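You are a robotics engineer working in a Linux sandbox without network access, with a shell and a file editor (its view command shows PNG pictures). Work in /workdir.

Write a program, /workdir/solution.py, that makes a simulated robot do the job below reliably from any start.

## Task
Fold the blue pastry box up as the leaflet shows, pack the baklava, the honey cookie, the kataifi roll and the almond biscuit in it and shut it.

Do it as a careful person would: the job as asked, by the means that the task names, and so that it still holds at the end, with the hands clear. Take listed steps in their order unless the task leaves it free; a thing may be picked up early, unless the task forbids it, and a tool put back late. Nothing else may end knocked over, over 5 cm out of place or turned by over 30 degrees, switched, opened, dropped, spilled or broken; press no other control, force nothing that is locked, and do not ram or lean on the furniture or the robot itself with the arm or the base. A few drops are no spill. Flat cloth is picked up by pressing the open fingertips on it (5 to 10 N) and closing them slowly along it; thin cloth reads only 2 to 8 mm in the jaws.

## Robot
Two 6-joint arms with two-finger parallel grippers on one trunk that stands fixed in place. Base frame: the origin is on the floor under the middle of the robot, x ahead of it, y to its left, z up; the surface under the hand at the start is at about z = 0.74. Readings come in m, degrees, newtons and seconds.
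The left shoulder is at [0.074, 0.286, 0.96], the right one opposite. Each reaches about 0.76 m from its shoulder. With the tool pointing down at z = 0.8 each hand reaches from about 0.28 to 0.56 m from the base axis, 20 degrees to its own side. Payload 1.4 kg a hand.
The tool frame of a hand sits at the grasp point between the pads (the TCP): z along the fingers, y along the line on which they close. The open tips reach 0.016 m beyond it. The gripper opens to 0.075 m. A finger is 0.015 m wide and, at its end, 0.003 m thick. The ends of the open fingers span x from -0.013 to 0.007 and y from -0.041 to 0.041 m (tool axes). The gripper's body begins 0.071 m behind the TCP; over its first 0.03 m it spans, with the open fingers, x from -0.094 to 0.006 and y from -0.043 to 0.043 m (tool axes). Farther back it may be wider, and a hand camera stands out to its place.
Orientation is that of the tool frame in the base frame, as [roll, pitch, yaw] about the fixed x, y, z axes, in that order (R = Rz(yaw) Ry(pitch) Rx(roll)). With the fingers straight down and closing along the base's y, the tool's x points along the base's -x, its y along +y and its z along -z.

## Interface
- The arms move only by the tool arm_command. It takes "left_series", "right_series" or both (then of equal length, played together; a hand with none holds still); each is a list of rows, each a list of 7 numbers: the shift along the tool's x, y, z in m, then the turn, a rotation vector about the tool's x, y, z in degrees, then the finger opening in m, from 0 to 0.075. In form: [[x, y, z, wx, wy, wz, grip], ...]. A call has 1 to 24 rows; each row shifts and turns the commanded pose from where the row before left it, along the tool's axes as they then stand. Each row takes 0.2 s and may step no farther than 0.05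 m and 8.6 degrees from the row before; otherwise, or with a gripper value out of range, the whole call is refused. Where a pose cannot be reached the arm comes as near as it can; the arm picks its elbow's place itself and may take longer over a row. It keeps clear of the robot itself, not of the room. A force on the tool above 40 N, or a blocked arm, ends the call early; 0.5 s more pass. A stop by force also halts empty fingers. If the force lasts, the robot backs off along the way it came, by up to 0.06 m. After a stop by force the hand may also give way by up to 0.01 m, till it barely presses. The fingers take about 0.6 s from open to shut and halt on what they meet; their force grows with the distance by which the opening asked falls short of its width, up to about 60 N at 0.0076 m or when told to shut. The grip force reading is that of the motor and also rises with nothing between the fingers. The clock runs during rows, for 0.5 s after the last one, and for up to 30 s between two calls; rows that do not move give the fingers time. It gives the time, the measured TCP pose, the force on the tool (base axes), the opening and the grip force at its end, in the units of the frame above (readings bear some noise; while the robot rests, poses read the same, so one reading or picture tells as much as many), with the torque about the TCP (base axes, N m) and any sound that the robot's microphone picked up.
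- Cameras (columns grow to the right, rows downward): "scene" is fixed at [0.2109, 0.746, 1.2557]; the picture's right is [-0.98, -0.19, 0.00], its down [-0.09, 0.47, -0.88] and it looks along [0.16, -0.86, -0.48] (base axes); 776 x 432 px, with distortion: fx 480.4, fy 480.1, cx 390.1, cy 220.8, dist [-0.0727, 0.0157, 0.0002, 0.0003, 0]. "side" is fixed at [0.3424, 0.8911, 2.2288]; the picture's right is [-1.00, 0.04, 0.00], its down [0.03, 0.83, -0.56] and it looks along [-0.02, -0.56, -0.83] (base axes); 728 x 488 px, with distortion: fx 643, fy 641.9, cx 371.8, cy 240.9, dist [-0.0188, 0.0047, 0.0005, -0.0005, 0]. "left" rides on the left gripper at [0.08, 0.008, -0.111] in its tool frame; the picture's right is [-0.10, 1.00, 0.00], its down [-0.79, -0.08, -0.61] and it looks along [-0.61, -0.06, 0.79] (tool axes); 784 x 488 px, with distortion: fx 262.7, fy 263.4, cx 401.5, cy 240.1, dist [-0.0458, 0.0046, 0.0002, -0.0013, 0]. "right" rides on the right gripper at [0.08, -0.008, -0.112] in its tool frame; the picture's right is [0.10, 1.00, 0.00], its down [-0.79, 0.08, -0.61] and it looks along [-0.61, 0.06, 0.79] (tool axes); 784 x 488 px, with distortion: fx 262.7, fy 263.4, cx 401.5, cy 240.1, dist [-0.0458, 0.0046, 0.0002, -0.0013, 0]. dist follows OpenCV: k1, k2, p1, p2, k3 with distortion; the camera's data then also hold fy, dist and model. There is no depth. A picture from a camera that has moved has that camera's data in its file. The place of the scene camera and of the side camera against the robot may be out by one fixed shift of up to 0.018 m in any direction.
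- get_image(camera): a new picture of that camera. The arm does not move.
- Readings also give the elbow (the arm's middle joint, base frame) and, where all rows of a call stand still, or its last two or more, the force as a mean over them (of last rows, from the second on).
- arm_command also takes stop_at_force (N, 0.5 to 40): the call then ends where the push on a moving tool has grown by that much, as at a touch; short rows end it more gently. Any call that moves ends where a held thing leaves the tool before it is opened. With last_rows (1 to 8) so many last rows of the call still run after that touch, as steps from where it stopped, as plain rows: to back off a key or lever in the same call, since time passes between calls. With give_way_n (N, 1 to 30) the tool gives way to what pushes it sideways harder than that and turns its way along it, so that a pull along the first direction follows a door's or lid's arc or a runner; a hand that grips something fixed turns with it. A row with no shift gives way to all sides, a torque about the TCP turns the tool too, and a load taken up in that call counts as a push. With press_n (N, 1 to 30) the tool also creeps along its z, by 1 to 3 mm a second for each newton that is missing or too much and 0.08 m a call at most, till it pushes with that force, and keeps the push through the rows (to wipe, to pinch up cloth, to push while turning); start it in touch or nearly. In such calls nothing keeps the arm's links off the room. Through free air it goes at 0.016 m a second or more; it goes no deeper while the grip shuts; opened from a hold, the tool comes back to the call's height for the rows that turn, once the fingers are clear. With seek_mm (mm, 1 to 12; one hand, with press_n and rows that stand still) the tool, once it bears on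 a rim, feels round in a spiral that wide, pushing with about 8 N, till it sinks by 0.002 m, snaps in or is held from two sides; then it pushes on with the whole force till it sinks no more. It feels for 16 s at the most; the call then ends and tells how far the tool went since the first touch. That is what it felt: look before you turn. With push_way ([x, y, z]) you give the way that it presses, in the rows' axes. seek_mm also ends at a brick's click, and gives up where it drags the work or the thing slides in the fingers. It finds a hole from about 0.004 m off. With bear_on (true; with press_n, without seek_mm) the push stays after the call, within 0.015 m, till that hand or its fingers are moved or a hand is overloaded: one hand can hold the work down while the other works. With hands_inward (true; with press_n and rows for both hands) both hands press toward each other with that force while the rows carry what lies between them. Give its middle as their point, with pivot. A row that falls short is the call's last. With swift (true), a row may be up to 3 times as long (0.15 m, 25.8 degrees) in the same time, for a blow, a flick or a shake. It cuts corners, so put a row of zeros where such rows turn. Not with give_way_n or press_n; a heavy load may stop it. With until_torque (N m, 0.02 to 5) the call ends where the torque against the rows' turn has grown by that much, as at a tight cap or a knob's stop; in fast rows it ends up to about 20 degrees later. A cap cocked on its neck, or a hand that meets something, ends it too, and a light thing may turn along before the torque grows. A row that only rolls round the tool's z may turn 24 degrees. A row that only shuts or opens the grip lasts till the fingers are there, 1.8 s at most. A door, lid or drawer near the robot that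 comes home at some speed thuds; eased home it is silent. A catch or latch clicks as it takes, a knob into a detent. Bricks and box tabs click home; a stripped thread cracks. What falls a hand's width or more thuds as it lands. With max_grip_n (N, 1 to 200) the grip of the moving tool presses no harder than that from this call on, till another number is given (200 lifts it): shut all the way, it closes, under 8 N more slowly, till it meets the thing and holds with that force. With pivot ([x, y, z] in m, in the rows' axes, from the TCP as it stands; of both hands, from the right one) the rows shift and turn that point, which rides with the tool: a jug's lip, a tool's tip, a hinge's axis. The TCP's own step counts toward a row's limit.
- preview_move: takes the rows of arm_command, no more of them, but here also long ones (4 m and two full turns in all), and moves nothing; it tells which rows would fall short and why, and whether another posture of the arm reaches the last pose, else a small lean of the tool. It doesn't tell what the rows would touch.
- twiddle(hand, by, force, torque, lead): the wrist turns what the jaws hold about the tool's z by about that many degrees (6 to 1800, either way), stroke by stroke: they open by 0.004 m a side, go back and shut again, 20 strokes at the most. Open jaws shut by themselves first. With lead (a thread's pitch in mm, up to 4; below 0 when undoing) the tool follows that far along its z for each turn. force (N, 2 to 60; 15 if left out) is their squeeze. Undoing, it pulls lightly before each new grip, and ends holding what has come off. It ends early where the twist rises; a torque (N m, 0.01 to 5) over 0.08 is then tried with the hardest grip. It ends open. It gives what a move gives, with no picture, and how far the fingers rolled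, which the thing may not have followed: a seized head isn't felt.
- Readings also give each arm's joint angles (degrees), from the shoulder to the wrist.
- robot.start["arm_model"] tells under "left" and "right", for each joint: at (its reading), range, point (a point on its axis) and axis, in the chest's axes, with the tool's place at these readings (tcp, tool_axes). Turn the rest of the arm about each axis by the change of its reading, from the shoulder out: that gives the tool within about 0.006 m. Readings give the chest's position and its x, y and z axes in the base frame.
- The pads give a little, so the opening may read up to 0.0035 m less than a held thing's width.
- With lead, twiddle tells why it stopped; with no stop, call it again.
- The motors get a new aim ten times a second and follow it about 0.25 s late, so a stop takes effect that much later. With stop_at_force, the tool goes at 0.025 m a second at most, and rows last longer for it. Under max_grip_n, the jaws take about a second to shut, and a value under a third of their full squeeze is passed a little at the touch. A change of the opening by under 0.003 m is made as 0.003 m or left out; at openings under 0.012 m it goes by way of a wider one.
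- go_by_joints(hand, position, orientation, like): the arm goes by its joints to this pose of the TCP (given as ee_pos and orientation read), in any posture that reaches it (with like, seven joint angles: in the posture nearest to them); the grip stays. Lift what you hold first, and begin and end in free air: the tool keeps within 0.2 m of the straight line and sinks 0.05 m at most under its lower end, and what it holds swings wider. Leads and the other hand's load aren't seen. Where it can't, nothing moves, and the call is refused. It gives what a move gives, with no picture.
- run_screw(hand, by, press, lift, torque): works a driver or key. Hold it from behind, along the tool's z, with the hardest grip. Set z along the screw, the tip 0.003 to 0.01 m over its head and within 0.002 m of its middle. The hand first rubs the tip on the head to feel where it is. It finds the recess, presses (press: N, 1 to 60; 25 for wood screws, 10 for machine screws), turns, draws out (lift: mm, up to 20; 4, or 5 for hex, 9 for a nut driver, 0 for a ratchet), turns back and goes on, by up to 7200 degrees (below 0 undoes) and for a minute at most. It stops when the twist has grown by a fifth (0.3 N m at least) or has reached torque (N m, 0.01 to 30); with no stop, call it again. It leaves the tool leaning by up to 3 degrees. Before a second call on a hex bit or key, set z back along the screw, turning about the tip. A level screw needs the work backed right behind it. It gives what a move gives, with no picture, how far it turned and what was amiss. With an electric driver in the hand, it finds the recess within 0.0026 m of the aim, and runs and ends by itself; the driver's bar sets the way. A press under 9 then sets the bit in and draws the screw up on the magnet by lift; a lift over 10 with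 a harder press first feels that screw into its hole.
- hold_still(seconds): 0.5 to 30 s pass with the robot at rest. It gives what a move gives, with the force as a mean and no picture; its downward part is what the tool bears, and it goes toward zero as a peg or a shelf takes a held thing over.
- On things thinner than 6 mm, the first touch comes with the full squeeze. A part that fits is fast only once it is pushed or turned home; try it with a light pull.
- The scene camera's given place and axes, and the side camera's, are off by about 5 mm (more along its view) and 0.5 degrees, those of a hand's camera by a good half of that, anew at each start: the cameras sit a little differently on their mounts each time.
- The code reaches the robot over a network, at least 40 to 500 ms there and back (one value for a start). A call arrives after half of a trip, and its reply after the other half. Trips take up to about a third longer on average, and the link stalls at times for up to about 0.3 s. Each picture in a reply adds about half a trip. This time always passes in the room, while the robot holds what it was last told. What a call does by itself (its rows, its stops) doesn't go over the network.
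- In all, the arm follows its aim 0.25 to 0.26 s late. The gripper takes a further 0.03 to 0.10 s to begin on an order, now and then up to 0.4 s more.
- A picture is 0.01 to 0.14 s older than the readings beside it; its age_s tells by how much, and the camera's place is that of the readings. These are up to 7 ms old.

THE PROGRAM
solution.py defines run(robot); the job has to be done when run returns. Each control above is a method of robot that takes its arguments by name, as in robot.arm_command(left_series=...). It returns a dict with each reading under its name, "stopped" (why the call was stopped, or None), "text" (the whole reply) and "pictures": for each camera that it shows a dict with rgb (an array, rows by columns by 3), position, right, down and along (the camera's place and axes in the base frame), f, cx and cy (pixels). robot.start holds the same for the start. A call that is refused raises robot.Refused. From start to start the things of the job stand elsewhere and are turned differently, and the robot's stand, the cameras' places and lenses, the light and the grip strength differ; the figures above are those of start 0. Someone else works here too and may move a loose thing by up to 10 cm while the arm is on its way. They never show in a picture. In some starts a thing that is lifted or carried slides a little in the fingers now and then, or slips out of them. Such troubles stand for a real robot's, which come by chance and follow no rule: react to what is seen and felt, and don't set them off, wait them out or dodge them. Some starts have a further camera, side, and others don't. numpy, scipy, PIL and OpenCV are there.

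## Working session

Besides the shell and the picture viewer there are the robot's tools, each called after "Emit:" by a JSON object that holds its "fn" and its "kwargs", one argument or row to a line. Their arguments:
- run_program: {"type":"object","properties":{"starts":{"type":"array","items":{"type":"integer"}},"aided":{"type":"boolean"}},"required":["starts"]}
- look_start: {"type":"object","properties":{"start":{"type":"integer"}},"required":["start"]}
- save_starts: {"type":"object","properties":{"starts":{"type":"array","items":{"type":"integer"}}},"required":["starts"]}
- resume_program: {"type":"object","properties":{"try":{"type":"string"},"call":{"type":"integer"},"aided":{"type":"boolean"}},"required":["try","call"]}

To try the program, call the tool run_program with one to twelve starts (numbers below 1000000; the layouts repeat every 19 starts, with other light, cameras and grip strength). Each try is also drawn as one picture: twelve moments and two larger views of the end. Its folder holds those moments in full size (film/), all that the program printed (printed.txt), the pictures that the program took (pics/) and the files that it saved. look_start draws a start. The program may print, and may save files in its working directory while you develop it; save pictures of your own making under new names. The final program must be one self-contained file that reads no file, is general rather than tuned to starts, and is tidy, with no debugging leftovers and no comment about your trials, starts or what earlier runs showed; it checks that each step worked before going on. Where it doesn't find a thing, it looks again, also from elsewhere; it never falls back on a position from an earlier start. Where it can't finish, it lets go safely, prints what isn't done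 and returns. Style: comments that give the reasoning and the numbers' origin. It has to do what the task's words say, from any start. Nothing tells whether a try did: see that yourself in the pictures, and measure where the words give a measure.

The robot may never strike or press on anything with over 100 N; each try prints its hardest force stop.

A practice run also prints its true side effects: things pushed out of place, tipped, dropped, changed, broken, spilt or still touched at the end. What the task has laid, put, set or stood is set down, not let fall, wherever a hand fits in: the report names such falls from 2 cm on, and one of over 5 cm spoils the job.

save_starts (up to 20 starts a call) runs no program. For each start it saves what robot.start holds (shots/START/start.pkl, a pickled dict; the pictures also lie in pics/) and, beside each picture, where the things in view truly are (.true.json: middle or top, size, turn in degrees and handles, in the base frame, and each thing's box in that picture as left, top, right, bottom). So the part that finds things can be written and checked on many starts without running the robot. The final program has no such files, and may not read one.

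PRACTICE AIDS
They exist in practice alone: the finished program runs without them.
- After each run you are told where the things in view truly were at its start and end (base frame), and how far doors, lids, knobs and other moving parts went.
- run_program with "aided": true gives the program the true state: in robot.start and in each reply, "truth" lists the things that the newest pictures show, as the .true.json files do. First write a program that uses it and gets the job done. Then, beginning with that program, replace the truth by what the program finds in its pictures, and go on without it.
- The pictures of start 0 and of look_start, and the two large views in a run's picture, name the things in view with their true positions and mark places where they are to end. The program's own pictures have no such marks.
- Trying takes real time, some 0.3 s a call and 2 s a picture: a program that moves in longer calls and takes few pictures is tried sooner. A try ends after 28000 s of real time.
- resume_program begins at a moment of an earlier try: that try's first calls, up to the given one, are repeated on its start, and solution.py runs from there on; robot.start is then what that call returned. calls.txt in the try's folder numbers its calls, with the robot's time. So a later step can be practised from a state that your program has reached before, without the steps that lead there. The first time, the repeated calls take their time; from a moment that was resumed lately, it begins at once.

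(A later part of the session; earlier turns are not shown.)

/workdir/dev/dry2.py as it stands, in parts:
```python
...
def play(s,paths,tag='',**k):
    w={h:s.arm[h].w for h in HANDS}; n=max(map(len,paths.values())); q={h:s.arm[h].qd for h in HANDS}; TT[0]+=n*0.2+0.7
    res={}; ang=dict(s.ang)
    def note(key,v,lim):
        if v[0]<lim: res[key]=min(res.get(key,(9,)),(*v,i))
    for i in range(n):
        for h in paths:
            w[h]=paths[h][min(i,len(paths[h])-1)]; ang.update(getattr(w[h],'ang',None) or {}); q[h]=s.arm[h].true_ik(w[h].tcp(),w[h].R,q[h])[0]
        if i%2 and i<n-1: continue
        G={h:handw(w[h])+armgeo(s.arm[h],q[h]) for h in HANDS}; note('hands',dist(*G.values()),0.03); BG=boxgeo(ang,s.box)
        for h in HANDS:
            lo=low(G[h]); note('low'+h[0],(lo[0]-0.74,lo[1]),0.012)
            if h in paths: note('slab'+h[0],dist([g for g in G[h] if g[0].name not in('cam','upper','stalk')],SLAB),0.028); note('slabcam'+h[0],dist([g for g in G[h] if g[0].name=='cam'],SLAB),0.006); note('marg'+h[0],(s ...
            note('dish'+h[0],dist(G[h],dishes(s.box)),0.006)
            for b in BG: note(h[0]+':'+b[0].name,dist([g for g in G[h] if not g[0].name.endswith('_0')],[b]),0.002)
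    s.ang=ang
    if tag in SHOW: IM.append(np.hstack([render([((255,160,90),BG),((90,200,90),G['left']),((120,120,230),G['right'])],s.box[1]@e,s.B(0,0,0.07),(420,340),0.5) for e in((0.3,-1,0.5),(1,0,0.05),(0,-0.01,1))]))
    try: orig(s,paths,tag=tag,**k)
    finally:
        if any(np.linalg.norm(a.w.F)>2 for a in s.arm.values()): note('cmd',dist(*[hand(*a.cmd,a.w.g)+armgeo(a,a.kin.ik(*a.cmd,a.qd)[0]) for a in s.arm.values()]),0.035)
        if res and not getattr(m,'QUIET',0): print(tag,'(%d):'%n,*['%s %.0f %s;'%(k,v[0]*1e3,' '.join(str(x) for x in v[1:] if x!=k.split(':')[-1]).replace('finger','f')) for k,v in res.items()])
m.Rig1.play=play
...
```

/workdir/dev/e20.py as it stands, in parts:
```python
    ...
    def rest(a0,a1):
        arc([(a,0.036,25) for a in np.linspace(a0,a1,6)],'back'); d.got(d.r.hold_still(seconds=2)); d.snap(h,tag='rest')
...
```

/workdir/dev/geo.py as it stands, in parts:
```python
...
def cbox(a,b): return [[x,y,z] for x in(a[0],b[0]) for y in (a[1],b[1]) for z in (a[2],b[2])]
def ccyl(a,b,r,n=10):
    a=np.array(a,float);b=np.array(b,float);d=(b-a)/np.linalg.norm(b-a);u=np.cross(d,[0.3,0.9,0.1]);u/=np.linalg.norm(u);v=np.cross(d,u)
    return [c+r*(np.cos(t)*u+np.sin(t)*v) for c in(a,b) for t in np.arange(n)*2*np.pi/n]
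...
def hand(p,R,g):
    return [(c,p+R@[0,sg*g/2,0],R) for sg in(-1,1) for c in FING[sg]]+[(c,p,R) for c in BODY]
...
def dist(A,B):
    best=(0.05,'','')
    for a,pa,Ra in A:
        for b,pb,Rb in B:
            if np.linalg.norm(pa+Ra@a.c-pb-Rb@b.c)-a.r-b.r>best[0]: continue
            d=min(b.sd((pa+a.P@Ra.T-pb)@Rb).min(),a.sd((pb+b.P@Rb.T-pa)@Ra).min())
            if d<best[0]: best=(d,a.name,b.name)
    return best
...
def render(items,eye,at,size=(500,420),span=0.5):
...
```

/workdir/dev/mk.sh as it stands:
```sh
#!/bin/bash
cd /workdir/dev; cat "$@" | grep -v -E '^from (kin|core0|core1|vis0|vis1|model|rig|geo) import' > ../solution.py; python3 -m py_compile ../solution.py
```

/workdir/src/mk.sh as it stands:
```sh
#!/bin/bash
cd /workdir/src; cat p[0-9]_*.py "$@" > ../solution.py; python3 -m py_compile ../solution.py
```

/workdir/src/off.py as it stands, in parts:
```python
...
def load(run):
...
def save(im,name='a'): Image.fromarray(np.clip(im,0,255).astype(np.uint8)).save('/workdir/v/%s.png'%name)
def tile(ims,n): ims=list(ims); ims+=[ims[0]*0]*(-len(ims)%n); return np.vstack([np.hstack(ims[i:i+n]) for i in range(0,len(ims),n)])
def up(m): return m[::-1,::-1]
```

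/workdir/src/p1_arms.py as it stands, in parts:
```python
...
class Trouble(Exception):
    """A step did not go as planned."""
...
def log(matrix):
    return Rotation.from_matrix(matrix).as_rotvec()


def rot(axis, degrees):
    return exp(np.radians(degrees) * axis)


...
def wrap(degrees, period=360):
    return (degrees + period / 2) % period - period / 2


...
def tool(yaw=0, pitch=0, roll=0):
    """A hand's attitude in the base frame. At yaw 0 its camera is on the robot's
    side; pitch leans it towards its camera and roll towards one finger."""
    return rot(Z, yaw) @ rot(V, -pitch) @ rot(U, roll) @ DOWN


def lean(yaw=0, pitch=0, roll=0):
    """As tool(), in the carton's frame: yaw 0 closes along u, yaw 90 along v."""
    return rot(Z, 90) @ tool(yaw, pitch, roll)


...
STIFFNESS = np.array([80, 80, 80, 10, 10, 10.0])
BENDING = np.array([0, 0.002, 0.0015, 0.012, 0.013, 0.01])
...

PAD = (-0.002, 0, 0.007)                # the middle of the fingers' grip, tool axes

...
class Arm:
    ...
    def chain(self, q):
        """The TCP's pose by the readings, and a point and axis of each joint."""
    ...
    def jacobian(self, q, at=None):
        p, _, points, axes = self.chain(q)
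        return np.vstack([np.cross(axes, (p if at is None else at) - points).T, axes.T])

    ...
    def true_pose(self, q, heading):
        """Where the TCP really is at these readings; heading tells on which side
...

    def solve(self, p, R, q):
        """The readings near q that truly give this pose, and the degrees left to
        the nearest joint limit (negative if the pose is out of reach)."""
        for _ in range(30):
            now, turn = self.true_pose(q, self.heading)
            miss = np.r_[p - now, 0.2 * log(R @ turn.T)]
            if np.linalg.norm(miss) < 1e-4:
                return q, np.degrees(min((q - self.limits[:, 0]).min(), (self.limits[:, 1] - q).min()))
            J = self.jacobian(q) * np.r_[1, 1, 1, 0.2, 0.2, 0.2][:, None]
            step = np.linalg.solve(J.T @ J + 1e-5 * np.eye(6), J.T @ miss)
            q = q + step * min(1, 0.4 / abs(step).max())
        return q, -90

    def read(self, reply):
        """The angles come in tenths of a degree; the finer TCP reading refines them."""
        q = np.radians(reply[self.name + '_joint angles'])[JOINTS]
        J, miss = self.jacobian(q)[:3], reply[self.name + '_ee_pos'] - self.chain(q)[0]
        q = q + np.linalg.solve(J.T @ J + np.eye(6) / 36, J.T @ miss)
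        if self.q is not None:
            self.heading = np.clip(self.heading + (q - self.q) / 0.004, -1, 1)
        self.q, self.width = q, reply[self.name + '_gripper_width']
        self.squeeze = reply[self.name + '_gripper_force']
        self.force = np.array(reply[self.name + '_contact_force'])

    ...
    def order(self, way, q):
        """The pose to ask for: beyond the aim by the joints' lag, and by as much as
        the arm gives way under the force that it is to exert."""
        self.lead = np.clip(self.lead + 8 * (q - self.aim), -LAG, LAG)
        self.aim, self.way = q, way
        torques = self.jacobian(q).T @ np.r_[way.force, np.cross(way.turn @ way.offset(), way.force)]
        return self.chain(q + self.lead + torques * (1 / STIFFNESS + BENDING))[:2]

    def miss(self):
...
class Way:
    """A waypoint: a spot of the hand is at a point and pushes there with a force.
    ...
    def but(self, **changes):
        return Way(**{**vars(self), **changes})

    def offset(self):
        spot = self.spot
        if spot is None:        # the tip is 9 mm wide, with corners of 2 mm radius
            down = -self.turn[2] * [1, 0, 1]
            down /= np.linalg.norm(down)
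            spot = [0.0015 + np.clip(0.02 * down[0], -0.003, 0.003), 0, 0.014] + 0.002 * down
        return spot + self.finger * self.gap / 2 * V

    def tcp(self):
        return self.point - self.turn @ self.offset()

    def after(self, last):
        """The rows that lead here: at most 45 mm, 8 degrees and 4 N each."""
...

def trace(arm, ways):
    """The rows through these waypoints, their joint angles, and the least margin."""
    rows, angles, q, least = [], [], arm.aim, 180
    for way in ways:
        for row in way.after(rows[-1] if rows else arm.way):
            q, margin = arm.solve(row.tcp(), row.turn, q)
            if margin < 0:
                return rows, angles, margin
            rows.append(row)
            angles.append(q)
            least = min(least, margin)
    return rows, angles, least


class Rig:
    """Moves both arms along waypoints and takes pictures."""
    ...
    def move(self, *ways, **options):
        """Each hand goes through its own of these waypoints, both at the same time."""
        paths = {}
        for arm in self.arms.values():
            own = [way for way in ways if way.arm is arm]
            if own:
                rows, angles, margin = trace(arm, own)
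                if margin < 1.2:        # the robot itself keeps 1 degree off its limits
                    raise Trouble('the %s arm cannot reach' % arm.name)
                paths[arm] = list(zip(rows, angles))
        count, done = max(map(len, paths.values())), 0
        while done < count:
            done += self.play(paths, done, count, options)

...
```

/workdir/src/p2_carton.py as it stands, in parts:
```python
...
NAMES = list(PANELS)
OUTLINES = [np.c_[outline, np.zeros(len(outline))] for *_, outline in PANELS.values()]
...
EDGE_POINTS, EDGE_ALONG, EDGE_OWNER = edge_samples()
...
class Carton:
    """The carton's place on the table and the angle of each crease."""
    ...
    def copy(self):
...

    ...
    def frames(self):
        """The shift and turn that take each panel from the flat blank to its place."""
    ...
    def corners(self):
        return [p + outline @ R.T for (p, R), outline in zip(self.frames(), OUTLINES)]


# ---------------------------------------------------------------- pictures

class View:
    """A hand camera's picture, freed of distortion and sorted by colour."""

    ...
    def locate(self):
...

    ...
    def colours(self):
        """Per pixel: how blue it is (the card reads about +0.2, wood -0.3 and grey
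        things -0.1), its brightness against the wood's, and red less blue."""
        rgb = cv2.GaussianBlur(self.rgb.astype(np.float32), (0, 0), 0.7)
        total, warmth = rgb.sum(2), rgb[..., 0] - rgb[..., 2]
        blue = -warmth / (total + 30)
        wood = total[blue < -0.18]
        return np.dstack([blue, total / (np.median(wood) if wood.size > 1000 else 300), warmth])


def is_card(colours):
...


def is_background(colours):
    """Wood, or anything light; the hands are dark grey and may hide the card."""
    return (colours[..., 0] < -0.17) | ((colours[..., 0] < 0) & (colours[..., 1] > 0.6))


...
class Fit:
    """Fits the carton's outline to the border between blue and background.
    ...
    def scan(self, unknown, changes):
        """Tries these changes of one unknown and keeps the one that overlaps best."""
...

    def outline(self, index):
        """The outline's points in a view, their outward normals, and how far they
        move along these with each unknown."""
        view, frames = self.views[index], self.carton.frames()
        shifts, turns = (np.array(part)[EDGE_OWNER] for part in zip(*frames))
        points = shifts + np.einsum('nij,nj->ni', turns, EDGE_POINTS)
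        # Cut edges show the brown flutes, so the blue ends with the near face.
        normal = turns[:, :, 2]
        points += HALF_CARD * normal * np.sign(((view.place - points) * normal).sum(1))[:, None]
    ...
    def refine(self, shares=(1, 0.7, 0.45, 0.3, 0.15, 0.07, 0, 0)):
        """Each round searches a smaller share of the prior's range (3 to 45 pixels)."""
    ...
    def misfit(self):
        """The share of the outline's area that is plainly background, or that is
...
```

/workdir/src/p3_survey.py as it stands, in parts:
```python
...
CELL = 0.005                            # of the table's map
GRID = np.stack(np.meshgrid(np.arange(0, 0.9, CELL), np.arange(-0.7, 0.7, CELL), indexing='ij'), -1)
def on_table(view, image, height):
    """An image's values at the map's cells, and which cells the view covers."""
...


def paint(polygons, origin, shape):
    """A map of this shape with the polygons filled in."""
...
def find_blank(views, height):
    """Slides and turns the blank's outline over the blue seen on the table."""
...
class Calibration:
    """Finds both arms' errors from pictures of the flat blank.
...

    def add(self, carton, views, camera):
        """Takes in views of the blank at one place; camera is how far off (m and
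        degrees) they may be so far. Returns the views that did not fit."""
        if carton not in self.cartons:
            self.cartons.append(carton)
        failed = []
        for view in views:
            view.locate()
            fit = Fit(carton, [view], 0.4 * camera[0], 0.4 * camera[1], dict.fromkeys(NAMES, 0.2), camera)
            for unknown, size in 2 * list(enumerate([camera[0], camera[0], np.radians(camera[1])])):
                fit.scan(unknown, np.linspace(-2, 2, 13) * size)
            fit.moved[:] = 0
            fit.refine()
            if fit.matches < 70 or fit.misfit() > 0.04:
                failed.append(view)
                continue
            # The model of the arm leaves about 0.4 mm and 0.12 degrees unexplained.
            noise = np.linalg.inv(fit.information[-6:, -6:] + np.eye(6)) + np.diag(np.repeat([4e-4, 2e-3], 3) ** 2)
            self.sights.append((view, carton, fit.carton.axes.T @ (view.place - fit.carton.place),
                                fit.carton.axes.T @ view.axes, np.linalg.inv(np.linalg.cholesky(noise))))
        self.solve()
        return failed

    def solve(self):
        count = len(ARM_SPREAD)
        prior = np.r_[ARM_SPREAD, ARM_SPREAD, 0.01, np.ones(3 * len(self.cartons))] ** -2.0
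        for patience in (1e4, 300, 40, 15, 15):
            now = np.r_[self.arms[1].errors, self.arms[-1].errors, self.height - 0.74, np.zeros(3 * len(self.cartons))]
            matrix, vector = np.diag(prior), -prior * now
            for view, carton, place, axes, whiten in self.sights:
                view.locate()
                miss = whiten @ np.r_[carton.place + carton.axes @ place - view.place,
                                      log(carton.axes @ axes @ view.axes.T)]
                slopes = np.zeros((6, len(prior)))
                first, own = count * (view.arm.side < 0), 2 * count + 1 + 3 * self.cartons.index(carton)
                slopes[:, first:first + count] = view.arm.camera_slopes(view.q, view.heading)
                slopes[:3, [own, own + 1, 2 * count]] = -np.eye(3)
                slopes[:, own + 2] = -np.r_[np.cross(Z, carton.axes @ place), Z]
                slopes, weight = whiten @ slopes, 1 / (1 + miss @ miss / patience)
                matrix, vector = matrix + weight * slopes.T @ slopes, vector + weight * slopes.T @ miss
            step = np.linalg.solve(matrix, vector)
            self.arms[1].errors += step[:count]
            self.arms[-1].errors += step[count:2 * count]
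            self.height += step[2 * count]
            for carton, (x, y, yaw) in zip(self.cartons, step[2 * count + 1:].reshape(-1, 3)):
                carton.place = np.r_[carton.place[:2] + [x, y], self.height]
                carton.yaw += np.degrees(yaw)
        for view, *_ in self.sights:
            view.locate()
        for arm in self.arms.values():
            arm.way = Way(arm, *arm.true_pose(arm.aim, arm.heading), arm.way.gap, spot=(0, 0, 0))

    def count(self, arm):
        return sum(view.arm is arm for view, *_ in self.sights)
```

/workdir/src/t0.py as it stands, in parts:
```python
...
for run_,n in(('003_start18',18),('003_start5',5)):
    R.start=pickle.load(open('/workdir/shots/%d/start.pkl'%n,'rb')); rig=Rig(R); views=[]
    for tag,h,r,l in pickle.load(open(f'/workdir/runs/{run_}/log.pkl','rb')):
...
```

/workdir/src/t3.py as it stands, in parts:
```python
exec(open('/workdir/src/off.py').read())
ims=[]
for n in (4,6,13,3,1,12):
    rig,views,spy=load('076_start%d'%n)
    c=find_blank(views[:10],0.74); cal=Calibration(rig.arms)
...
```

View /workdir/v/a.png

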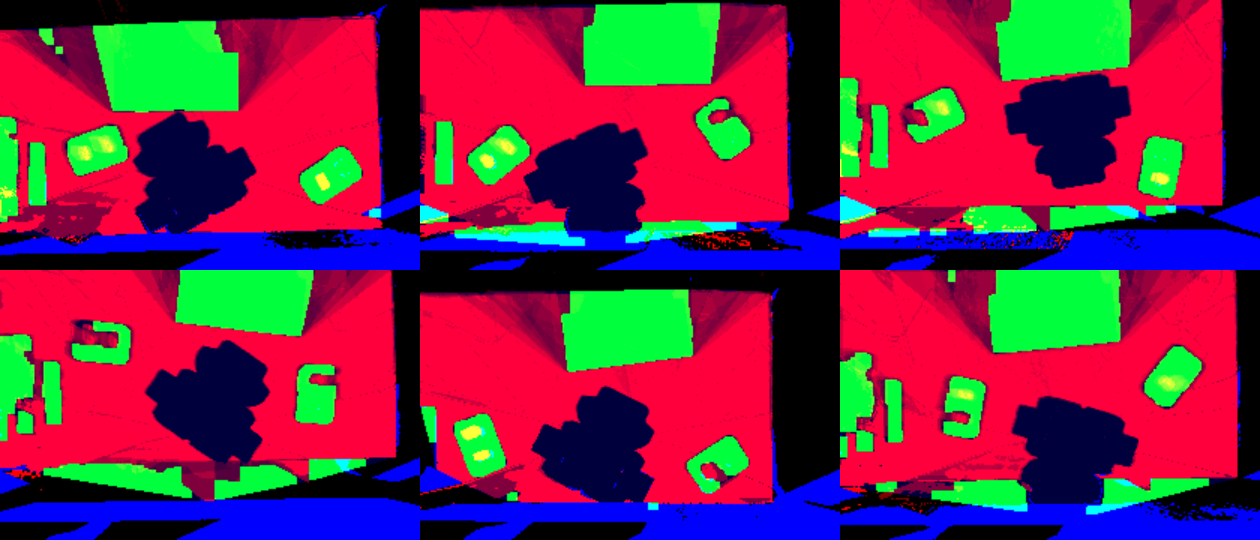

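```bash
cd /workdir/src && python3 - <<'E'
s=open('p1_arms.py').read()
a=s.index("    def solve(self, p, R, q):"); b=s.index("    def read(self, reply):")
s=s[:a]+'''    def within(self, q, degrees):
        return np.clip(q, self.limits[:, 0] + np.radians(degrees), self.limits[:, 1] - np.radians(degrees))

    def solve(self, way, q):
        """The readings near q that truly give this waypoint, and the degrees left to
        the nearest joint limit. At a limit the hand's attitude gives way, not its
        place, and the margin is minus the degrees by which it does."""
        weights = np.repeat([1, 0.02], 3)
        for _ in range(30):
            p, R = self.true_pose(q, self.heading)
            p = p + R @ way.offset()
            miss, J = np.r_[way.point - p, log(way.turn @ R.T)], self.jacobian(q, p) * weights[:, None]
            for _ in range(2):          # the second time without the joints that are at a limit
                step = np.linalg.solve(J.T @ J + 1e-5 * np.eye(6), J.T @ (weights * miss))
                J[:, abs(self.within(q + 1e-3 * step, 3) - q) < 1e-12] = 0
            q, last = self.within(q + step * 0.4 / max(0.4, abs(step).max()), 3), q
            if abs(q - last).max() < 5e-4:
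                break
        room = min((q - self.limits[:, 0]).min(), (self.limits[:, 1] - q).min())
        return q, np.degrees(room - np.linalg.norm(miss[3:]) - 50 * np.linalg.norm(miss[:3])) - 3

'''+s[b:]
s=s.replace("""        return self.chain(q + self.lead + torques * (1 / STIFFNESS + BENDING))[:2]
""","""        q = q + self.lead + torques * (1 / STIFFNESS + BENDING)
        return self.chain(self.within(q, 1.3))[:2]      # the robot keeps 1 degree off its limits
""")
s=s.replace("""def trace(arm, ways):
    \"\"\"The rows through these waypoints, their joint angles, and the least margin.\"\"\"
    rows, angles, q, least = [], [], arm.aim, 180
    for way in ways:
        for row in way.after(rows[-1] if rows else arm.way):
            q, margin = arm.solve(row.tcp(), row.turn, q)
            if margin < 0:
                return rows, angles, margin
            rows.append(row)
            angles.append(q)
            least = min(least, margin)
    return rows, angles, least
""","""def trace(arm, ways):
    \"\"\"The rows through these waypoints with their joint angles, and the least margin.\"\"\"
    path, least = [(arm.way, arm.aim)], 180
    for way in ways:
        for row in way.after(path[-1][0]):
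            q, margin = arm.solve(row, path[-1][1])
            path.append((row, q))
            least = min(least, margin)
            if least < -GIVE:
                break
    return path[1:], least
""")
s=s.replace("""                rows, angles, margin = trace(arm, own)
                if margin < 1.2:        # the robot itself keeps 1 degree off its limits
                    raise Trouble('the %s arm cannot reach' % arm.name)
                paths[arm] = list(zip(rows, angles))
""","""                paths[arm], margin = trace(arm, own)
                if margin < -GIVE:
                    raise Trouble('the %s arm cannot reach' % arm.name)
""")
s=s.replace("PAD = (-0.002","GIVE = 15                               # a hand's attitude may be out by this much at a joint limit\nPAD = (-0.002")
open('p1_arms.py','w').write(s)
s=open('p3_survey.py').read()
s+='''

class Table:
    """How far each cell of the table is from the things that have to stay put."""

    def __init__(self, views, carton):
        bare = seen = 0
        for view in views:
            colours, covered = on_table(view, view.colours(), carton.place[2])
            bare = bare + (covered & is_wood(colours))
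            seen = seen + (covered & (is_card(colours) | is_background(colours)))
        # A tall thing hides other cells in each view; only its foot is never wood.
        free = (bare > 0.3 * seen) | (cv2.dilate(paint(carton.corners(), GRID[0, 0], seen.shape), np.ones((5, 5))) > 0)
        things = ndimage.binary_closing(ndimage.binary_opening(~free, np.ones((3, 3))), np.ones((9, 9)))
        # The blank may overhang the table's near edge, but not reach the robot's trunk.
        edge = np.argmax(free[:, abs(GRID[0, :, 1]) < 0.5].mean(1) > 0.7)
        things[:edge + 6] = False
        things[GRID[..., 0] < 0.08] = True
        self.room = CELL * (ndimage.distance_transform_edt(~things) - ndimage.distance_transform_edt(things))

    def clearance(self, points):
        """The least room around these points of the carton, for each of the POSES.
        Raised points have more, as the leaflet leans back by 15 degrees."""
        least = np.zeros(POSES.shape[:3])
        for k, yaw in enumerate(POSES[0, 0, :, 2]):
            places = POSES[:, :, k, None, :2] + (points @ rot(Z, yaw - 90).T)[:, :2]
            cells = np.clip(np.round((places - GRID[0, 0]) / CELL).astype(int), 0, np.array(self.room.shape) - 1)
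            least[:, :, k] = (self.room[cells[..., 0], cells[..., 1]] + 0.25 * points[:, 2]).min(2)
        return least

    def route(self, carton, goal):
        """Poses from the carton's to the goal's cell that keep 2 cm clear where they can."""
        cost = 1 + (np.maximum(0.02 - self.clearance(carton.edges()), 0) / 0.005) ** 2
        cost += (np.maximum(abs(POSES[..., 0] - 0.39) - 0.04, 0) / 0.05) ** 2       # the hands' best reach
        total = np.full(cost.shape, np.inf)
        for _ in range(150):
            total[goal] = 0
            total = cost + ndimage.minimum_filter(total, 3, mode=('nearest', 'nearest', 'wrap'))
        total[goal] = 0
        cells = [pose_cell(carton)]
        moves = np.array(list(np.ndindex(3, 3, 3))) - 1
        while cells[-1] != goal:
            near = cells[-1] + moves
            near = np.c_[np.clip(near[:, :2], 0, np.array(cost.shape[:2]) - 1), near[:, 2] % cost.shape[2]]
            left = abs(wrap(POSES[tuple(near.T)] - POSES[goal]) / POSE_STEP).sum(1)
            cells.append(tuple(near[np.argmin(total[tuple(near.T)] + 0.01 * left)]))
        return [POSES[cell] for cell in cells[1:] or cells]


POSE_STEP = np.array([0.01, 0.01, 5])
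POSES = np.stack(np.meshgrid(np.arange(0.2, 0.6, 0.01), np.arange(-0.2, 0.205, 0.01), np.arange(-180, 180, 5),
                             indexing='ij'), -1)     # the carton's x, y and yaw


def pose_cell(carton):
    distance = abs(wrap(POSES - [*carton.place[:2], carton.yaw]) / POSE_STEP).sum(3)
    return np.unravel_index(distance.argmin(), distance.shape)
'''
open('p3_survey.py','w').write(s)
s=open('p2_carton.py').read()
s=s.replace('''zip(self.frames(), OUTLINES)]
''','''zip(self.frames(), OUTLINES)]

    def edges(self):
        """Points every 15 mm along the panels' edges, as (u, v, z)."""
        shifts, turns = (np.array(part)[EDGE_OWNER] for part in zip(*self.frames()))
        return (shifts + np.einsum('nij,nj->ni', turns, EDGE_POINTS) - self.place)[::3] @ self.axes
''')
s=s.replace('''def is_background(colours):''','''def is_wood(colours):
    return colours[..., 0] < -0.18


def is_background(colours):''').replace("return (colours[..., 0] < -0.17) | (","return is_wood(colours) | (").replace("wood -0.3 and","wood -0.25 and")
open('p2_carton.py','w').write(s)
E
cat > t4.py <<'E'
exec(open('/workdir/src/off.py').read())
def goal(tb,c,low,high,slope,yaws,pts):
    x,y,yaw=np.moveaxis(POSES,3,0); room=tb.clearance(pts)
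    bad=np.maximum(low-0.0022*yaw-x,0)+np.maximum(x-high+slope*yaw,0)+0.002*(np.maximum(yaws[0]-yaw,0)+np.maximum(yaw-yaws[1],0))
    sc=np.minimum(room,0.02)-bad-0.05*abs(x-0.395)-0.0001*abs(yaw)-0.03*abs(y); g=np.unravel_index(sc.argmax(),sc.shape); return g,room[g]
ims=[]
for n in (4,6,13,3,1,12):
    rig,views,spy=load('076_start%d'%n)
    c=find_blank(views[:10],0.74); cal=Calibration(rig.arms)
    f=cal.add(c,views[:10],(0.02,4)); t0=time.process_time(); tb=Table(views[:10],c)
    g,r=goal(tb,c,0.30,0.41,0.004,(-5,20),c.edges()); R=tb.route(c,g); cl=tb.clearance(c.edges())
    print(n,POSES[g],round(r,3),len(R),'least',[round(cl[pose_cell(Carton([*p[:2],0],p[2]))]*1e3) for p in R][::3],round(time.process_time()-t0,1))
    im=np.dstack([(tb.room<0)*200]*3).astype(np.uint8); im=cv2.resize(im,None,fx=2,fy=2)
    for i,p in enumerate(R):
        if i%5==0 or i==len(R)-1:
            m=cv2.resize(paint(Carton([*p[:2],0],p[2]).corners(),GRID[0,0],GRID.shape[:2]),None,fx=2,fy=2); cs=cv2.findContours(m,0,1)[0]; cv2.drawContours(im,cs,-1,(255-int(255*i/len(R)),int(255*i/len(R)),60),1)
    ims.append(up(im))
save(tile(ims,3))
E
python3 t4.py
```

```text
4 [ 0.25  0.   20.  ] 0.02 4 least [20, 20] 3.2
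6 [0.34 0.   0.  ] 0.025 31 least [20, 45, 65, 55, 25, 21, 21, 21, 20, 25, 25] 3.3
13 [0.37 0.   0.  ] 0.02 34 least [15, 20, 25, 25, 38, 51, 52, 67, 55, 30, 25, 20] 3.3
3 [0.39 0.   0.  ] 0.061 7 least [50, 59, 61] 2.9
1 [ 0.31  0.   10.  ] 0.02 12 least [50, 25, 21, 25] 2.9
12 [0.36 0.   0.  ] 0.02 33 least [25, 35, 32, 25, 25, 20, 25, 25, 25, 20, 20] 3.2
```

View /workdir/v/a.png

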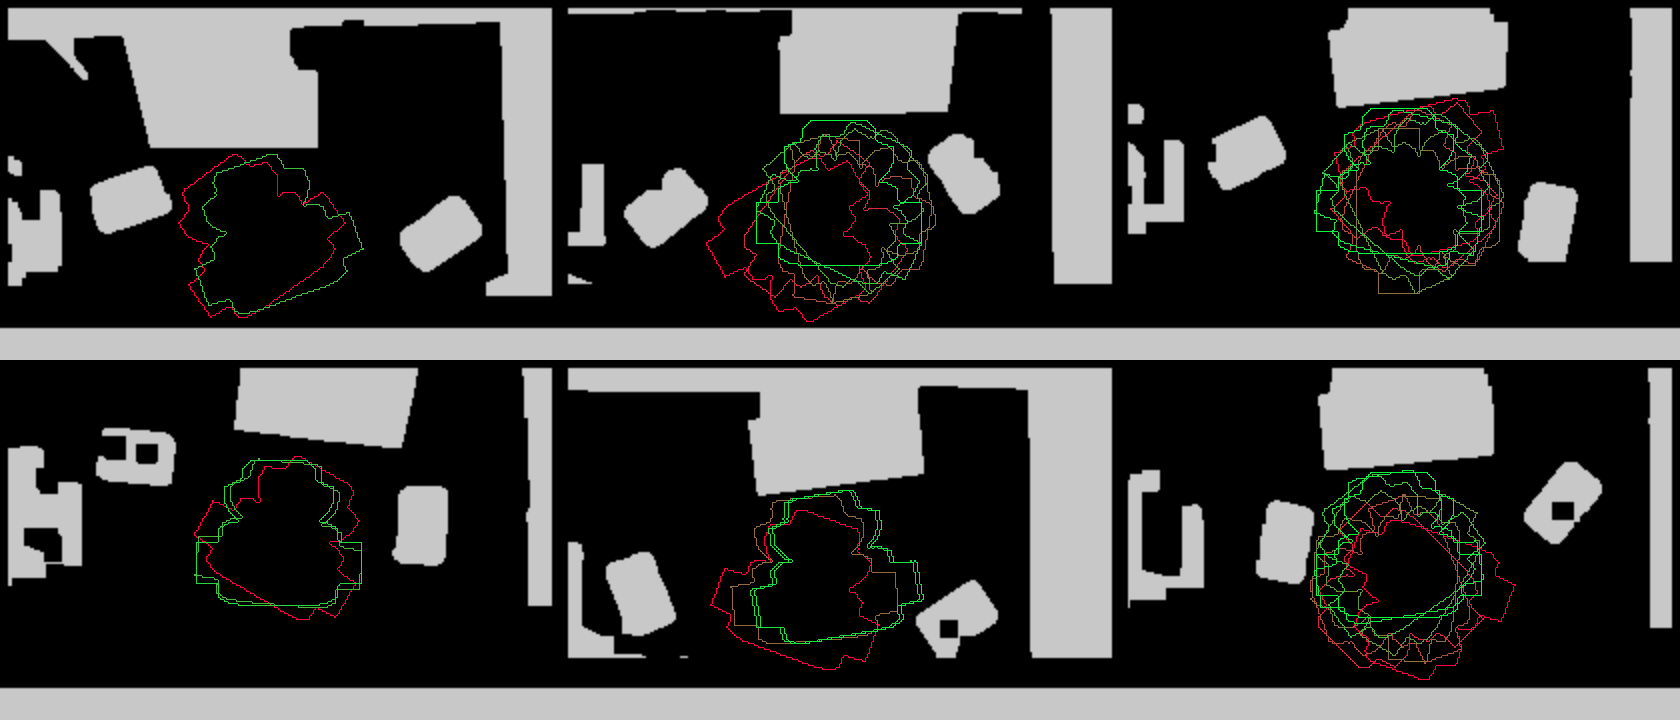

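```bash
cd /workdir/src && cat > p4_bench.py <<'E'


# --------------------------------------------- looking at and sliding the carton

class Hand:
    """Makes one hand's waypoints from places on the carton, mirrored for the left."""

    def __init__(self, arm, carton):
        self.arm, self.side, self.carton = arm, arm.side, carton

    def way(self, point, turn, gap=0, finger=0, force=(0, 0, 0), **more):
        axes = self.carton.axes * [self.side, 1, 1]
        return Way(self.arm, self.carton.place + axes @ point, axes @ turn * [1, self.side, 1],
                   gap, finger * self.side, axes @ force, **more)

    def here(self, shift=(0, 0, 0), force=(0, 0, 0), **changes):
        axes, way = self.carton.axes * [self.side, 1, 1], self.arm.way
        return way.but(point=way.point + axes @ shift, force=axes @ force, **changes)

    def over_table(self, x, out, height, attitude, middle=0):
        """A waypoint in the base frame, so far out to the hand's own side."""
        mirror = np.diag([1, self.side, 1])
        return Way(self.arm, (x, middle - self.side * out, self.carton.place[2] + height),
                   mirror @ tool(*attitude) @ mirror, 0.075)

    def press(self, point, turn, force, gap=0, top=0.03):
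        """Down onto a point, slowly for the last 8 mm, then bearing on it."""
        way = self.way(point, turn, gap)
        return [way.but(point=way.point + top * Z), way.but(point=way.point + 0.008 * Z),
                way.but(rows=2), way.but(force=-force * Z)]


# Poses for calibration as (x, out, height, attitude): first from high up, to see
# the whole table, then low down in the attitudes that the folds need.
HIGH_POSES = [(0.33, 0.14, 0.23, (0, 0, 0)), (0.36, 0.14, 0.19, (60, 12, 0)), (0.42, 0.2, 0.2, (25, 25, -20)),
              (0.42, 0.34, 0.19, (0, 12, 0)), (0.34, 0.22, 0.21, (-35, 0, 10))]
LOW_POSES = [(0.33, 0.12, 0.11, (45, 10, 0)), (0.38, 0.13, 0.07, (0, 5, 5)), (0.39, 0.14, 0.07, (0, 25, 25)),
             (0.42, 0.13, 0.09, (0, 40, 0)), (0.4, 0.17, 0.08, (20, 10, -15)), (0.38, 0.11, 0.08, (90, 35, 0)),
             (0.41, 0.11, 0.11, (110, 30, -35)), (0.36, 0.12, 0.12, (80, 35, 15))]

TABLE_FRICTION = 0.45                   # of the card on the wood


class Bench:
    """Knows where the carton is and how it is folded, and slides it about."""

    def __init__(self, robot):
        self.robot, self.rig = robot, Rig(robot)
        self.move, self.wait = self.rig.move, self.rig.wait
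        self.calibration = Calibration(self.rig.arms)
        self.carton, self.table = Carton((0.39, 0, self.calibration.height), 0), None
        self.hands = {side: Hand(arm, self.carton) for side, arm in self.rig.arms.items()}
        self.angles = self.carton.angles

    def views(self, poses=(), middle=0):
        """Both cameras' pictures from each of these poses, or from where they are."""
        views = []
        for pose in poses or [None]:
            if pose:
                self.move(*[hand.over_table(*pose, middle) for hand in self.hands.values()])
            views += [View(self.robot, arm) for arm in self.rig.arms.values()]
        return views

    def calibrate(self, poses, middle, doubt):
        """Calibrates on the flat blank; tries again if it is not found or was moved meanwhile."""
        for attempt in range(3):
            views = self.views([(x + 0.02 * attempt, *rest) for x, *rest in poses], middle)
            blank = find_blank(views, self.calibration.height)
            if blank and self.calibration.add(blank, views, doubt):
                self.carton.place, self.carton.yaw = blank.place.copy(), blank.yaw
                return views
        raise Trouble('the flat blank was not found')

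    def survey(self):
        self.table = Table(self.calibrate(HIGH_POSES, 0, (0.02, 4)), self.carton)

    def look(self, *loose, views=None, shift=0.004):
        """Fits the carton to the pictures. The loose creases may have any angle. If
        it does not fit near its last place, it is sought up to 12 cm around."""
        views = views or self.views()
        for reach in (shift, 0.02, 0.06):
            for view in views:
                view.locate()
            fit = Fit(self.carton, views, reach, 300 * reach, {name: 30 if name in loose else 3 for name in NAMES})
            for _ in range(1 if reach < 0.005 else 3):
                for unknown in range(3 if reach > 0.005 else 0):
                    fit.scan(unknown, np.linspace(-2, 2, 17) * fit.spread[unknown])
                for name in loose:
                    fit.scan(NAMES.index(name) + 2, np.radians(np.arange(-42, 126, 6) - fit.carton.angles[name]))
            fit.narrow(0.004, 1.5, 6)
            if fit.refine().misfit() < 0.04 and fit.matches > 40:
                self.carton.place, self.carton.yaw = fit.carton.place, wrap(fit.carton.yaw)
                self.angles.update(fit.carton.angles)
                return fit
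        raise Trouble('the carton is not where or as it should be')

    def home(self):
        """The hands' places beside and above the carton, clear of it in any state."""
        return max(self.carton.place[0] - 0.04, 0.3), 0.19, 0.18, (0, 5, 0)

    def inspect(self, *loose):
        """Takes both hands home and looks at the carton from four sides."""
        x, out, height, _ = home = self.home()
        views = self.views([(x + 0.05, out, height, (60, 10, 0)), home], np.clip(self.carton.place[1], -0.1, 0.1))
        return self.look(*loose, views=views, shift=0.01)

    def place(self, nearest, farthest, slope, yaws, around=()):
        """Slides the carton to where the hands can do the next fold: between two x at
        yaw 0 (the nearer shrinks by 2.2 mm a degree, the farther by slope), and within
        two yaws. Of those poses it takes one that is clear of other things, as are
        the points around it."""
        x, y, yaw = np.moveaxis(POSES, 3, 0)
        short = (np.maximum(nearest - 0.0022 * yaw - x, 0) + np.maximum(x - farthest + slope * yaw, 0)
                 + 0.002 * abs(yaw - np.clip(yaw, *yaws)))
        room = self.table.clearance(np.vstack([self.carton.edges(), *around]))
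        score = np.minimum(room, 0.018) - 0.8 * short - 0.05 * abs(x - 0.395) - 0.0001 * abs(yaw) - 0.04 * abs(y)
        goal = np.unravel_index(score.argmax(), score.shape)
        for _ in range(12):
            if score[pose_cell(self.carton)] > score[goal] - 0.003:
                return
            self.slide(self.table.route(self.carton, goal))
            self.inspect()
        if score[pose_cell(self.carton)] < score[goal] - 0.015:
            raise Trouble('the carton cannot be slid into place')

    def slide(self, route):
        """Presses two open fingertips on the carton and takes it along the route, as
        far as the best hand, spot and attitude get in one stroke of 15 poses at most."""
        if self.angles['back'] < 10:
            grips = [((u, v, 0.002), lean(yaw, pitch)) for u, v in ((0, 0), (0, 0.155), (0.05, 0), (0.05, 0.155))
                     for yaw in range(0, 360, 30) for pitch in (0, 20)]
        else:                           # only these fit between the raised walls
            grips = [((0, 0.012, 0.002), lean(0, 28)), ((0.04, 0, 0.002), lean(90, 30))]
        cartons = [self.carton] + [Carton((x, y, self.carton.place[2]), yaw) for x, y, yaw in route[:15]]
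        best = (0, None)
        for arm in self.rig.arms.values():
            for point, turn in grips:
                ways, q, least = [], arm.aim, 20
                for carton in cartons:
                    way = Hand(arm, carton).way(point, turn, 0.07)
                    # Keep to the hand's own side, and its camera off the trunk.
                    if arm.side * (way.point[1] - self.carton.place[1]) > 0.07 or way.point[0] + 0.11 * way.turn[0, 0] < 0.19:
                        break
                    q, margin = arm.solve(way, q)
                    if margin < 4:
                        break
                    ways.append(way)
                    least = min(least, margin)
                score = len(ways) + least / 20 - 2 * np.linalg.norm(point) - abs(turn[2, 0])
                if len(ways) > 1 and score > best[0]:
                    best = score, ways
        if not best[1]:
            raise Trouble('no hand reaches the carton')
        first, *rest = best[1]
        push, ways = 4, []
        for last, way in zip(best[1], rest):
            ahead = (way.point - last.point) / max(np.linalg.norm(way.point - last.point), 0.008)
            ways.append(way.but(force=(push + 2) * TABLE_FRICTION * ahead - push * Z, rows=2))
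        self.move(*[first.but(point=first.point + height * Z) for height in (0.12, 0.03, 0.008)], first.but(rows=2),
                  first.but(force=-push * Z), *ways, rest[-1].but(force=-push * Z, rows=2), rest[-1].but(rows=4),
                  *[rest[-1].but(point=rest[-1].point + height * Z) for height in (0.005, 0.12)],
                  self.hands[-first.arm.side].over_table(0.33, 0.3, 0.18, (0, 5, 0), self.carton.place[1]))
        self.carton.place, self.carton.yaw = cartons[len(rest)].place, cartons[len(rest)].yaw
E
python3 - <<'E'
s=open('/workdir/src/p2_carton.py').read()
s=s.replace('''    def outline(self, index):''','''    def narrow(self, shift, yaw, angle):
        """Centres the priors on what the scans found, with these spreads at most."""
        self.moved[:] = 0
        limits = np.r_[shift, shift, np.radians([yaw] + [angle] * (len(NAMES) - 1))]
        self.spread[:len(limits)] = np.minimum(self.spread[:len(limits)], limits)

    def outline(self, index):''')
open('/workdir/src/p2_carton.py','w').write(s)
s=open('/workdir/src/p3_survey.py').read()
a=s.index("    def add(self, carton, views, camera):"); b=s.index("    def solve(self):")
s=s[:a]+'''    def add(self, carton, views, doubt):
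        """Takes in views of the blank at one place; doubt is how far off (m and degrees)
        the cameras may be so far. Tells whether most of each camera's views agreed."""
        self.cartons.append(carton)
        for share in (1, 0.4):          # what failed is tried again with the better calibration
            for view in views:
                if not any(view is sight[0] for sight in self.sights):
                    self.sight(carton, view, share * doubt[0], share * doubt[1])
            misses = self.solve()
            self.sights = [sight for sight, miss in zip(self.sights, misses) if miss < 100]
        agreed = [view.arm.side for view, seen, *_ in self.sights if seen is carton]
        return min(agreed.count(1), agreed.count(-1)) >= 0.3 * len(views)

    def sight(self, carton, view, shift, turn):
        view.locate()
        fit = Fit(carton, [view], 0.4 * shift, 0.4 * turn, dict.fromkeys(NAMES, 0.2), (shift, turn))
        for unknown, size in 2 * list(enumerate([shift, shift, np.radians(turn)])):
            fit.scan(unknown, np.linspace(-2, 2, 13) * size)
        fit.moved[:] = 0
        if fit.refine().misfit() < 0.04 and fit.matches > 70:
            # The model of the arm leaves about 0.4 mm and 0.12 degrees unexplained.
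            noise = np.linalg.inv(fit.information[-6:, -6:] + np.eye(6)) + np.diag(np.repeat([4e-4, 2e-3], 3) ** 2)
            self.sights.append((view, carton, fit.carton.axes.T @ (view.place - fit.carton.place),
                                fit.carton.axes.T @ view.axes, np.linalg.inv(np.linalg.cholesky(noise))))

'''+s[b:]
s=s.replace("""    def solve(self):
        count""","""    def solve(self):
        \"\"\"Returns each sight's squared miss, in units of its noise.\"\"\"
        count""").replace("matrix, vector = np.diag(prior), -prior * now","matrix, vector, misses = np.diag(prior), -prior * now, []").replace("""                slopes, weight = whiten @ slopes, 1 / (1 + miss @ miss / patience)
""","""                misses.append(miss @ miss)
                slopes, weight = whiten @ slopes, 1 / (1 + misses[-1] / patience)
""").replace("""        for view, *_ in self.sights:
            view.locate()
""","").replace("""
    def count(self, arm):
        return sum(view.arm is arm for view, *_ in self.sights)
""","        return misses\n").replace("""        bare = seen = 0
        for view in views:
""","""        bare = seen = 0
        for view in views:
            view.locate()
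""")
open('/workdir/src/p3_survey.py','w').write(s)
E
cat > dbg.py <<'E'


# ======================================================= development only
import pickle, time, traceback, os, glob
np.set_printoptions(precision=4, suppress=True, linewidth=200)
LOG = open('log.txt', 'w')
def say(*a): print(*a, file=LOG, flush=True)
def I(x, k=1): return np.round(np.array(x) * k).astype(int).tolist()
SHORT = {n: ''.join(w[0] for w in n.split()) + ('' if ' ' in n else n[1]) for n in NAMES}
class Spy:
    """records every reply (pictures stay in pics/) and keeps the newest truth"""
    def __init__(s, robot, n=0):
        s.r, s.start, s.n, s.rec, s.truth, s.Refused = robot, robot.start, n, [], {}, getattr(robot, 'Refused', Exception)
        s.note('start', robot.start); s.gauge = None
    def note(s, name, r):
        if name in ('start', 'get_image'): s.fresh = getattr(s, 'fresh', set()) | {t['name'] for t in r.get('truth') or []}
        else: s.fresh = set()
        for t in r.get('truth') or []: s.truth[t['name']] = t
        s.clock = r.get('clock', getattr(s, 'clock', 0))
        s.rec.append((name, {k: ({c: {a: b for a, b in p.items() if a != 'rgb'} for c, p in v.items()} if k == 'pictures' else v) for k, v in r.items()}))
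        if r.get('stopped'): say('  STOP', s.n, str(r['stopped'])[:110])
        if 'heard' in r.get('text', ''): say('  ', s.n, re.findall('heard:.*', r['text']))
    def __getattr__(s, name):
        if name.startswith('__'): raise AttributeError(name)
        def call(**k):
            r = getattr(s.r, name)(**k); s.n += 1; s.note(name, r); return r
        return call
    def save(s): pickle.dump(s.rec, open('rec.pkl', 'wb'))
def true_carton(spy):
    t = spy.truth.get('blue pastry box')
    if not t: return None
    a = np.radians(t['yaw']); num = den = 0; ang = dict.fromkeys(NAMES, 0.0); fresh = set()
    for n, x in spy.truth.items():
        if 'now' in x and n.startswith('blue pastry box '):
            k = n[16:]; key = k.replace('lid wing', 'wing').replace('wall top', 'top').replace(' wall', '').replace(' flap', ''); ang[key] = x['now']
            if n in spy.fresh: fresh.add(key)
            r0 = {'left outer wall': (-0.1005, 0), 'right outer wall': (0.1005, 0), 'front wall': (0, -0.0535), 'back wall': (0, 0.0535)}.get(k)
            if r0 and n in spy.fresh:
                r0 = rot(Z, t['yaw'])[:2, :2] @ r0; e = np.array(x['pivot'][:2]) - t['centre'][:2] - r0; num += r0[0] * e[1] - r0[1] * e[0]; den += r0 @ r0
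    c = Carton([*t['centre'][:2], 0.74], wrap(np.degrees(a + num / (den + 0.01)) + 90), ang); c.fresh = fresh
    return c
def gauged(spy, p):
    (t, ty), (m, my) = spy.gauge; return m + rot(Z, my - ty) @ (np.r_[p[:2], t[2]] - t)
def versus(b):
    T = true_carton(b.robot); c = b.carton
    if T is None or b.robot.gauge is None: return 'at %s %.1f %s' % (I(c.place[:2], 1e3), c.yaw, ' '.join('%s%d' % (SHORT[n], a) for n, a in c.angles.items() if abs(a) > 5))
    (t, ty), (m, my) = b.robot.gauge
    return 'at %s %.1f err %s %.1f  %s' % (I(c.place[:2], 1e3), c.yaw, I((c.place - gauged(b.robot, T.place))[:2], 1e3), wrap(c.yaw - T.yaw - my + ty),
        ' '.join('%s%.0f%s' % (SHORT[n], c.angles[n], '/%.0f' % T.angles[n] if n in T.fresh else '') for n in NAMES if abs(c.angles[n] - b.robot.said.get(n, 0)) > 6 or (n in T.fresh and abs(T.angles[n] - c.angles[n]) > 6)))
def watch(cls, name, after):
    f = getattr(cls, name)
    def g(s, *a, **k):
        r = f(s, *a, **k); after(s, r, *a, **k); return r
    setattr(cls, name, g)
def on_look(b, fit, *loose, **k):
    b.robot.said = getattr(b.robot, 'said', {}); say(' look', b.robot.n, 'm%d/%.0f' % (fit.matches, fit.misfit() * 1e3), versus(b)); b.robot.said = dict(b.angles)
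def on_cal(b, views, *a):
    T = true_carton(b.robot); say(' cal', len(b.calibration.sights), I(b.carton.place, 1e3), round(b.carton.yaw, 1), T and (I(b.carton.place - T.place, 1e3), round(wrap(b.carton.yaw - T.yaw), 1)))
    if T: b.robot.gauge = (T.place, T.yaw), (b.carton.place.copy(), b.carton.yaw)
watch(Bench, 'look', on_look); watch(Bench, 'calibrate', on_cal)
watch(Bench, 'slide', lambda b, r, route: say(' slid', len(route), 'to', I(b.carton.place[:2], 1e3), b.carton.yaw, 'goal', I(route[-1] * [1e3, 1e3, 1])))
E
cat > x1.py <<'E'
def run(robot):
    spy=Spy(robot); b=Bench(spy); A=list(b.rig.arms.values())
    try:
        b.survey()
        b.place(0.30,0.41,0.004,(-5,20))
        b.calibrate(LOW_POSES,b.carton.place[1],(0.006,1.2)); b.inspect()
        for i,names in enumerate((('almond biscuit','baklava'),('kataifi roll','honey cookie'))):
            ws=[]
            for a,n in zip(A,names):
                t=spy.truth[n]; yaw=wrap(t['yaw']-a.side*20,180)+a.side*20
                ws.append(Way(a,[*t['centre'][:2],0.83],tool(yaw,38,0),0.06,spot=PAD) if i else Way(a,[t['centre'][0]+0.04,t['centre'][1],0.89],tool(0,38,0),0.075))
            b.move(*ws); b.views()
    except Exception: say(traceback.format_exc())
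    finally: spy.save()
E
cat > dry.py <<'E'
"""dry run: a robot that follows exactly, a carton that does as planned; prints near misses"""
import sys,os,json; sys.path.insert(0,'/workdir/dev'); import geo
exec(open('/workdir/src/off.py').read())
I3=np.eye(3); Z3=np.zeros(3); TT=[0]; SHOW=[]; IM=[]
SLAB=[(geo.Cvx(geo.cbox((-0.1,-0.45,0.7),(0.152,0.45,0.85)),'slab',0.02),Z3,I3)]
PC=[geo.Cvx([[u,v,z] for u,v,_ in o for z in(-0.0008,0.0008)],SHORT[n]) for n,o in zip(NAMES,OUTLINES)]
def armgeo(a,q,p,R):
    pt,_,P,_=a.chain(q); P=P+p-pt; w=p+R@[-0.044,0,-0.19]
    return [(geo.Cvx(geo.ccyl(x,y,r,6),n,0.02),Z3,I3) for x,y,r,n in((P[1],P[2],0.04,'upper'),(P[2],P[3],0.04,'fore'),(P[3],P[4],0.036,'l4'),(P[4],w,0.036,'l5'))]
class Fake:
    Refused=ValueError
    def __init__(s,n=18): s.start=pickle.load(open('/workdir/shots/%d/start.pkl'%n,'rb'))
def dry(b,skip=(),lim=0.002):
    rig=b.rig; b.robot.dry=True
    def play(paths,first,count,options):
        res={}; TT[0]+=count*0.2+0.7; tag=[f.name+':%d'%f.lineno for f in traceback.extract_stack() if f.name not in('move','play','<module>','g')][-1]
        def note(key,v,lim):
            if v[0]<lim: res[key]=min(res.get(key,(9,)),(*v,i))
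        BG=[(c,p,R) for c,(p,R) in zip(PC,b.carton.frames()) if c.name not in skip]
        for i in range(count):
            for a,path in paths.items(): a.told=a.order(*path[min(i,len(path)-1)]); a.q=a.aim; a.width=a.way.gap
            if i%2 and i<count-1: continue
            G={a:geo.hand(a.way.tcp(),a.way.turn,a.way.gap)+armgeo(a,a.aim,a.way.tcp(),a.way.turn) for a in rig.arms.values()}; note('hands',geo.dist(*G.values()),0.03)
            for a in paths:
                h=a.name[0]; lo=geo.low(G[a]); note('low'+h,(lo[0]-0.74,lo[1]),0.012)
                note('slab'+h,geo.dist([g for g in G[a] if g[0].name not in('cam','upper','stalk')],SLAB),0.028); note('slabcam'+h,geo.dist([g for g in G[a] if g[0].name=='cam'],SLAB),0.008); note('marg'+h,(a.solve(a.way,a.aim)[1]/1e3,),0.0)
                if lim:
                    for g in BG: note(h+':'+g[0].name,geo.dist([x for x in G[a] if not x[0].name.endswith('_0')],[g]),lim)
        if tag in SHOW: IM.append(np.hstack([geo.render([((90,160,255),BG)]+[(c,G[a]) for c,a in zip(((230,120,120),(90,200,90)),G)],b.carton.axes@e,b.carton.place+0.07*Z,(420,340),0.5) for e in((0.3,-1,0.5),(1,0,0.05),(0,-0.01,1))])); save(np.vstack(IM))
        if res: print(tag,'(%d):'%count,*['%s %.0f %s;'%(k,v[0]*1e3,' '.join(str(x) for x in v[1:] if x!=k.split(':')[-1]).replace('finger','f')) for k,v in res.items()])
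        return count
    rig.play=play; rig.wait=b.wait=lambda s:TT.__setitem__(0,TT[0]+s)
    globals()['View']=lambda *a:None
    b.look=lambda *a,**k:None
E
cat > t5.py <<'E'
exec(open('/workdir/src/dry.py').read())
for n in (4,6,13):
    rig,views,spy=load('076_start%d'%n) if n==4 or globals().update(View=V0) is None else 0; V0=View
    c=find_blank(views[:10],0.74); cal=Calibration(rig.arms); print(cal.add(c,views[:10],(0.02,4)),len(cal.sights)); tb=Table(views[:10],c)
    b=Bench(Spy(Fake(n))); dry(b); b.carton.place,b.carton.yaw=c.place,c.yaw; b.table=tb; b.views(HIGH_POSES); t0=time.process_time()
    b.place(0.30,0.41,0.004,(-5,20)); print(time.process_time()-t0,TT); b.views(LOW_POSES); b.inspect()
print(open('log.txt').read())
E
./mk.sh dbg.py x1.py; python3 t5.py
```

```text
Traceback (most recent call last):
  File "/workdir/src/t5.py", line 3, in <module>
    rig,views,spy=load('076_start%d'%n) if n==4 or globals().update(View=V0) is None else 0; V0=View
                  ~~~~^^^^^^^^^^^^^^^^^
  File "<string>", line 8, in load
  File "<string>", line 966, in __init__
  File "<string>", line 968, in note
TypeError: unsupported operand type(s) for |: 'function' and 'set'
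```

```bash
cd /workdir/src && python3 - <<'E'
s=open('dbg.py').read()
s=s.replace("        s.note('start', robot.start); s.gauge = None","        s.gauge, s.fresh, s.said, s.clock = None, set(), {}, 0; s.note('start', robot.start)").replace("getattr(s, 'fresh', set())","s.fresh").replace("getattr(s, 'clock', 0)","s.clock").replace("b.robot.said = getattr(b.robot, 'said', {}); ","")
open('dbg.py','w').write(s)
E
python3 t5.py
```

```text
True 10
3.3532054989999995 [22.0]
views:849 (6): hands 20 f1_4 f-1_3 5;
True 8
slide:948 (55): margr -4 8;
7.381610268 [82.49999999999999]
views:849 (6): hands 20 f1_3 f-1_4 5;
True 10
10.950396489 [151.70000000000005]
views:849 (6): hands 20 f1_4 f-1_3 5;
  STOP 0 stopped in row 4 (left hand): the arm was blocked (arm near the other arm); the commanded pose is now the meas
 slid 4 to [250, 0] 20.0 goal [250, 0, 20]
  STOP 0 stopped in row 4 (left hand): the arm was blocked (arm near the other arm); the commanded pose is now the meas
 slid 31 to [350, 20] -80.0 goal [340, 0, 0]
 slid 16 to [340, 0] -5.0 goal [340, 0, 0]
  STOP 0 stopped in row 4 (left hand): the arm was blocked (arm near the other arm); the commanded pose is now the meas
 slid 34 to [380, 0] -95.0 goal [370, 0, 0]
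 slid 19 to [370, 0] -20.0 goal [370, 0, 0]
 slid 4 to [370, 0] 0.0 goal [370, 0, 0]
```

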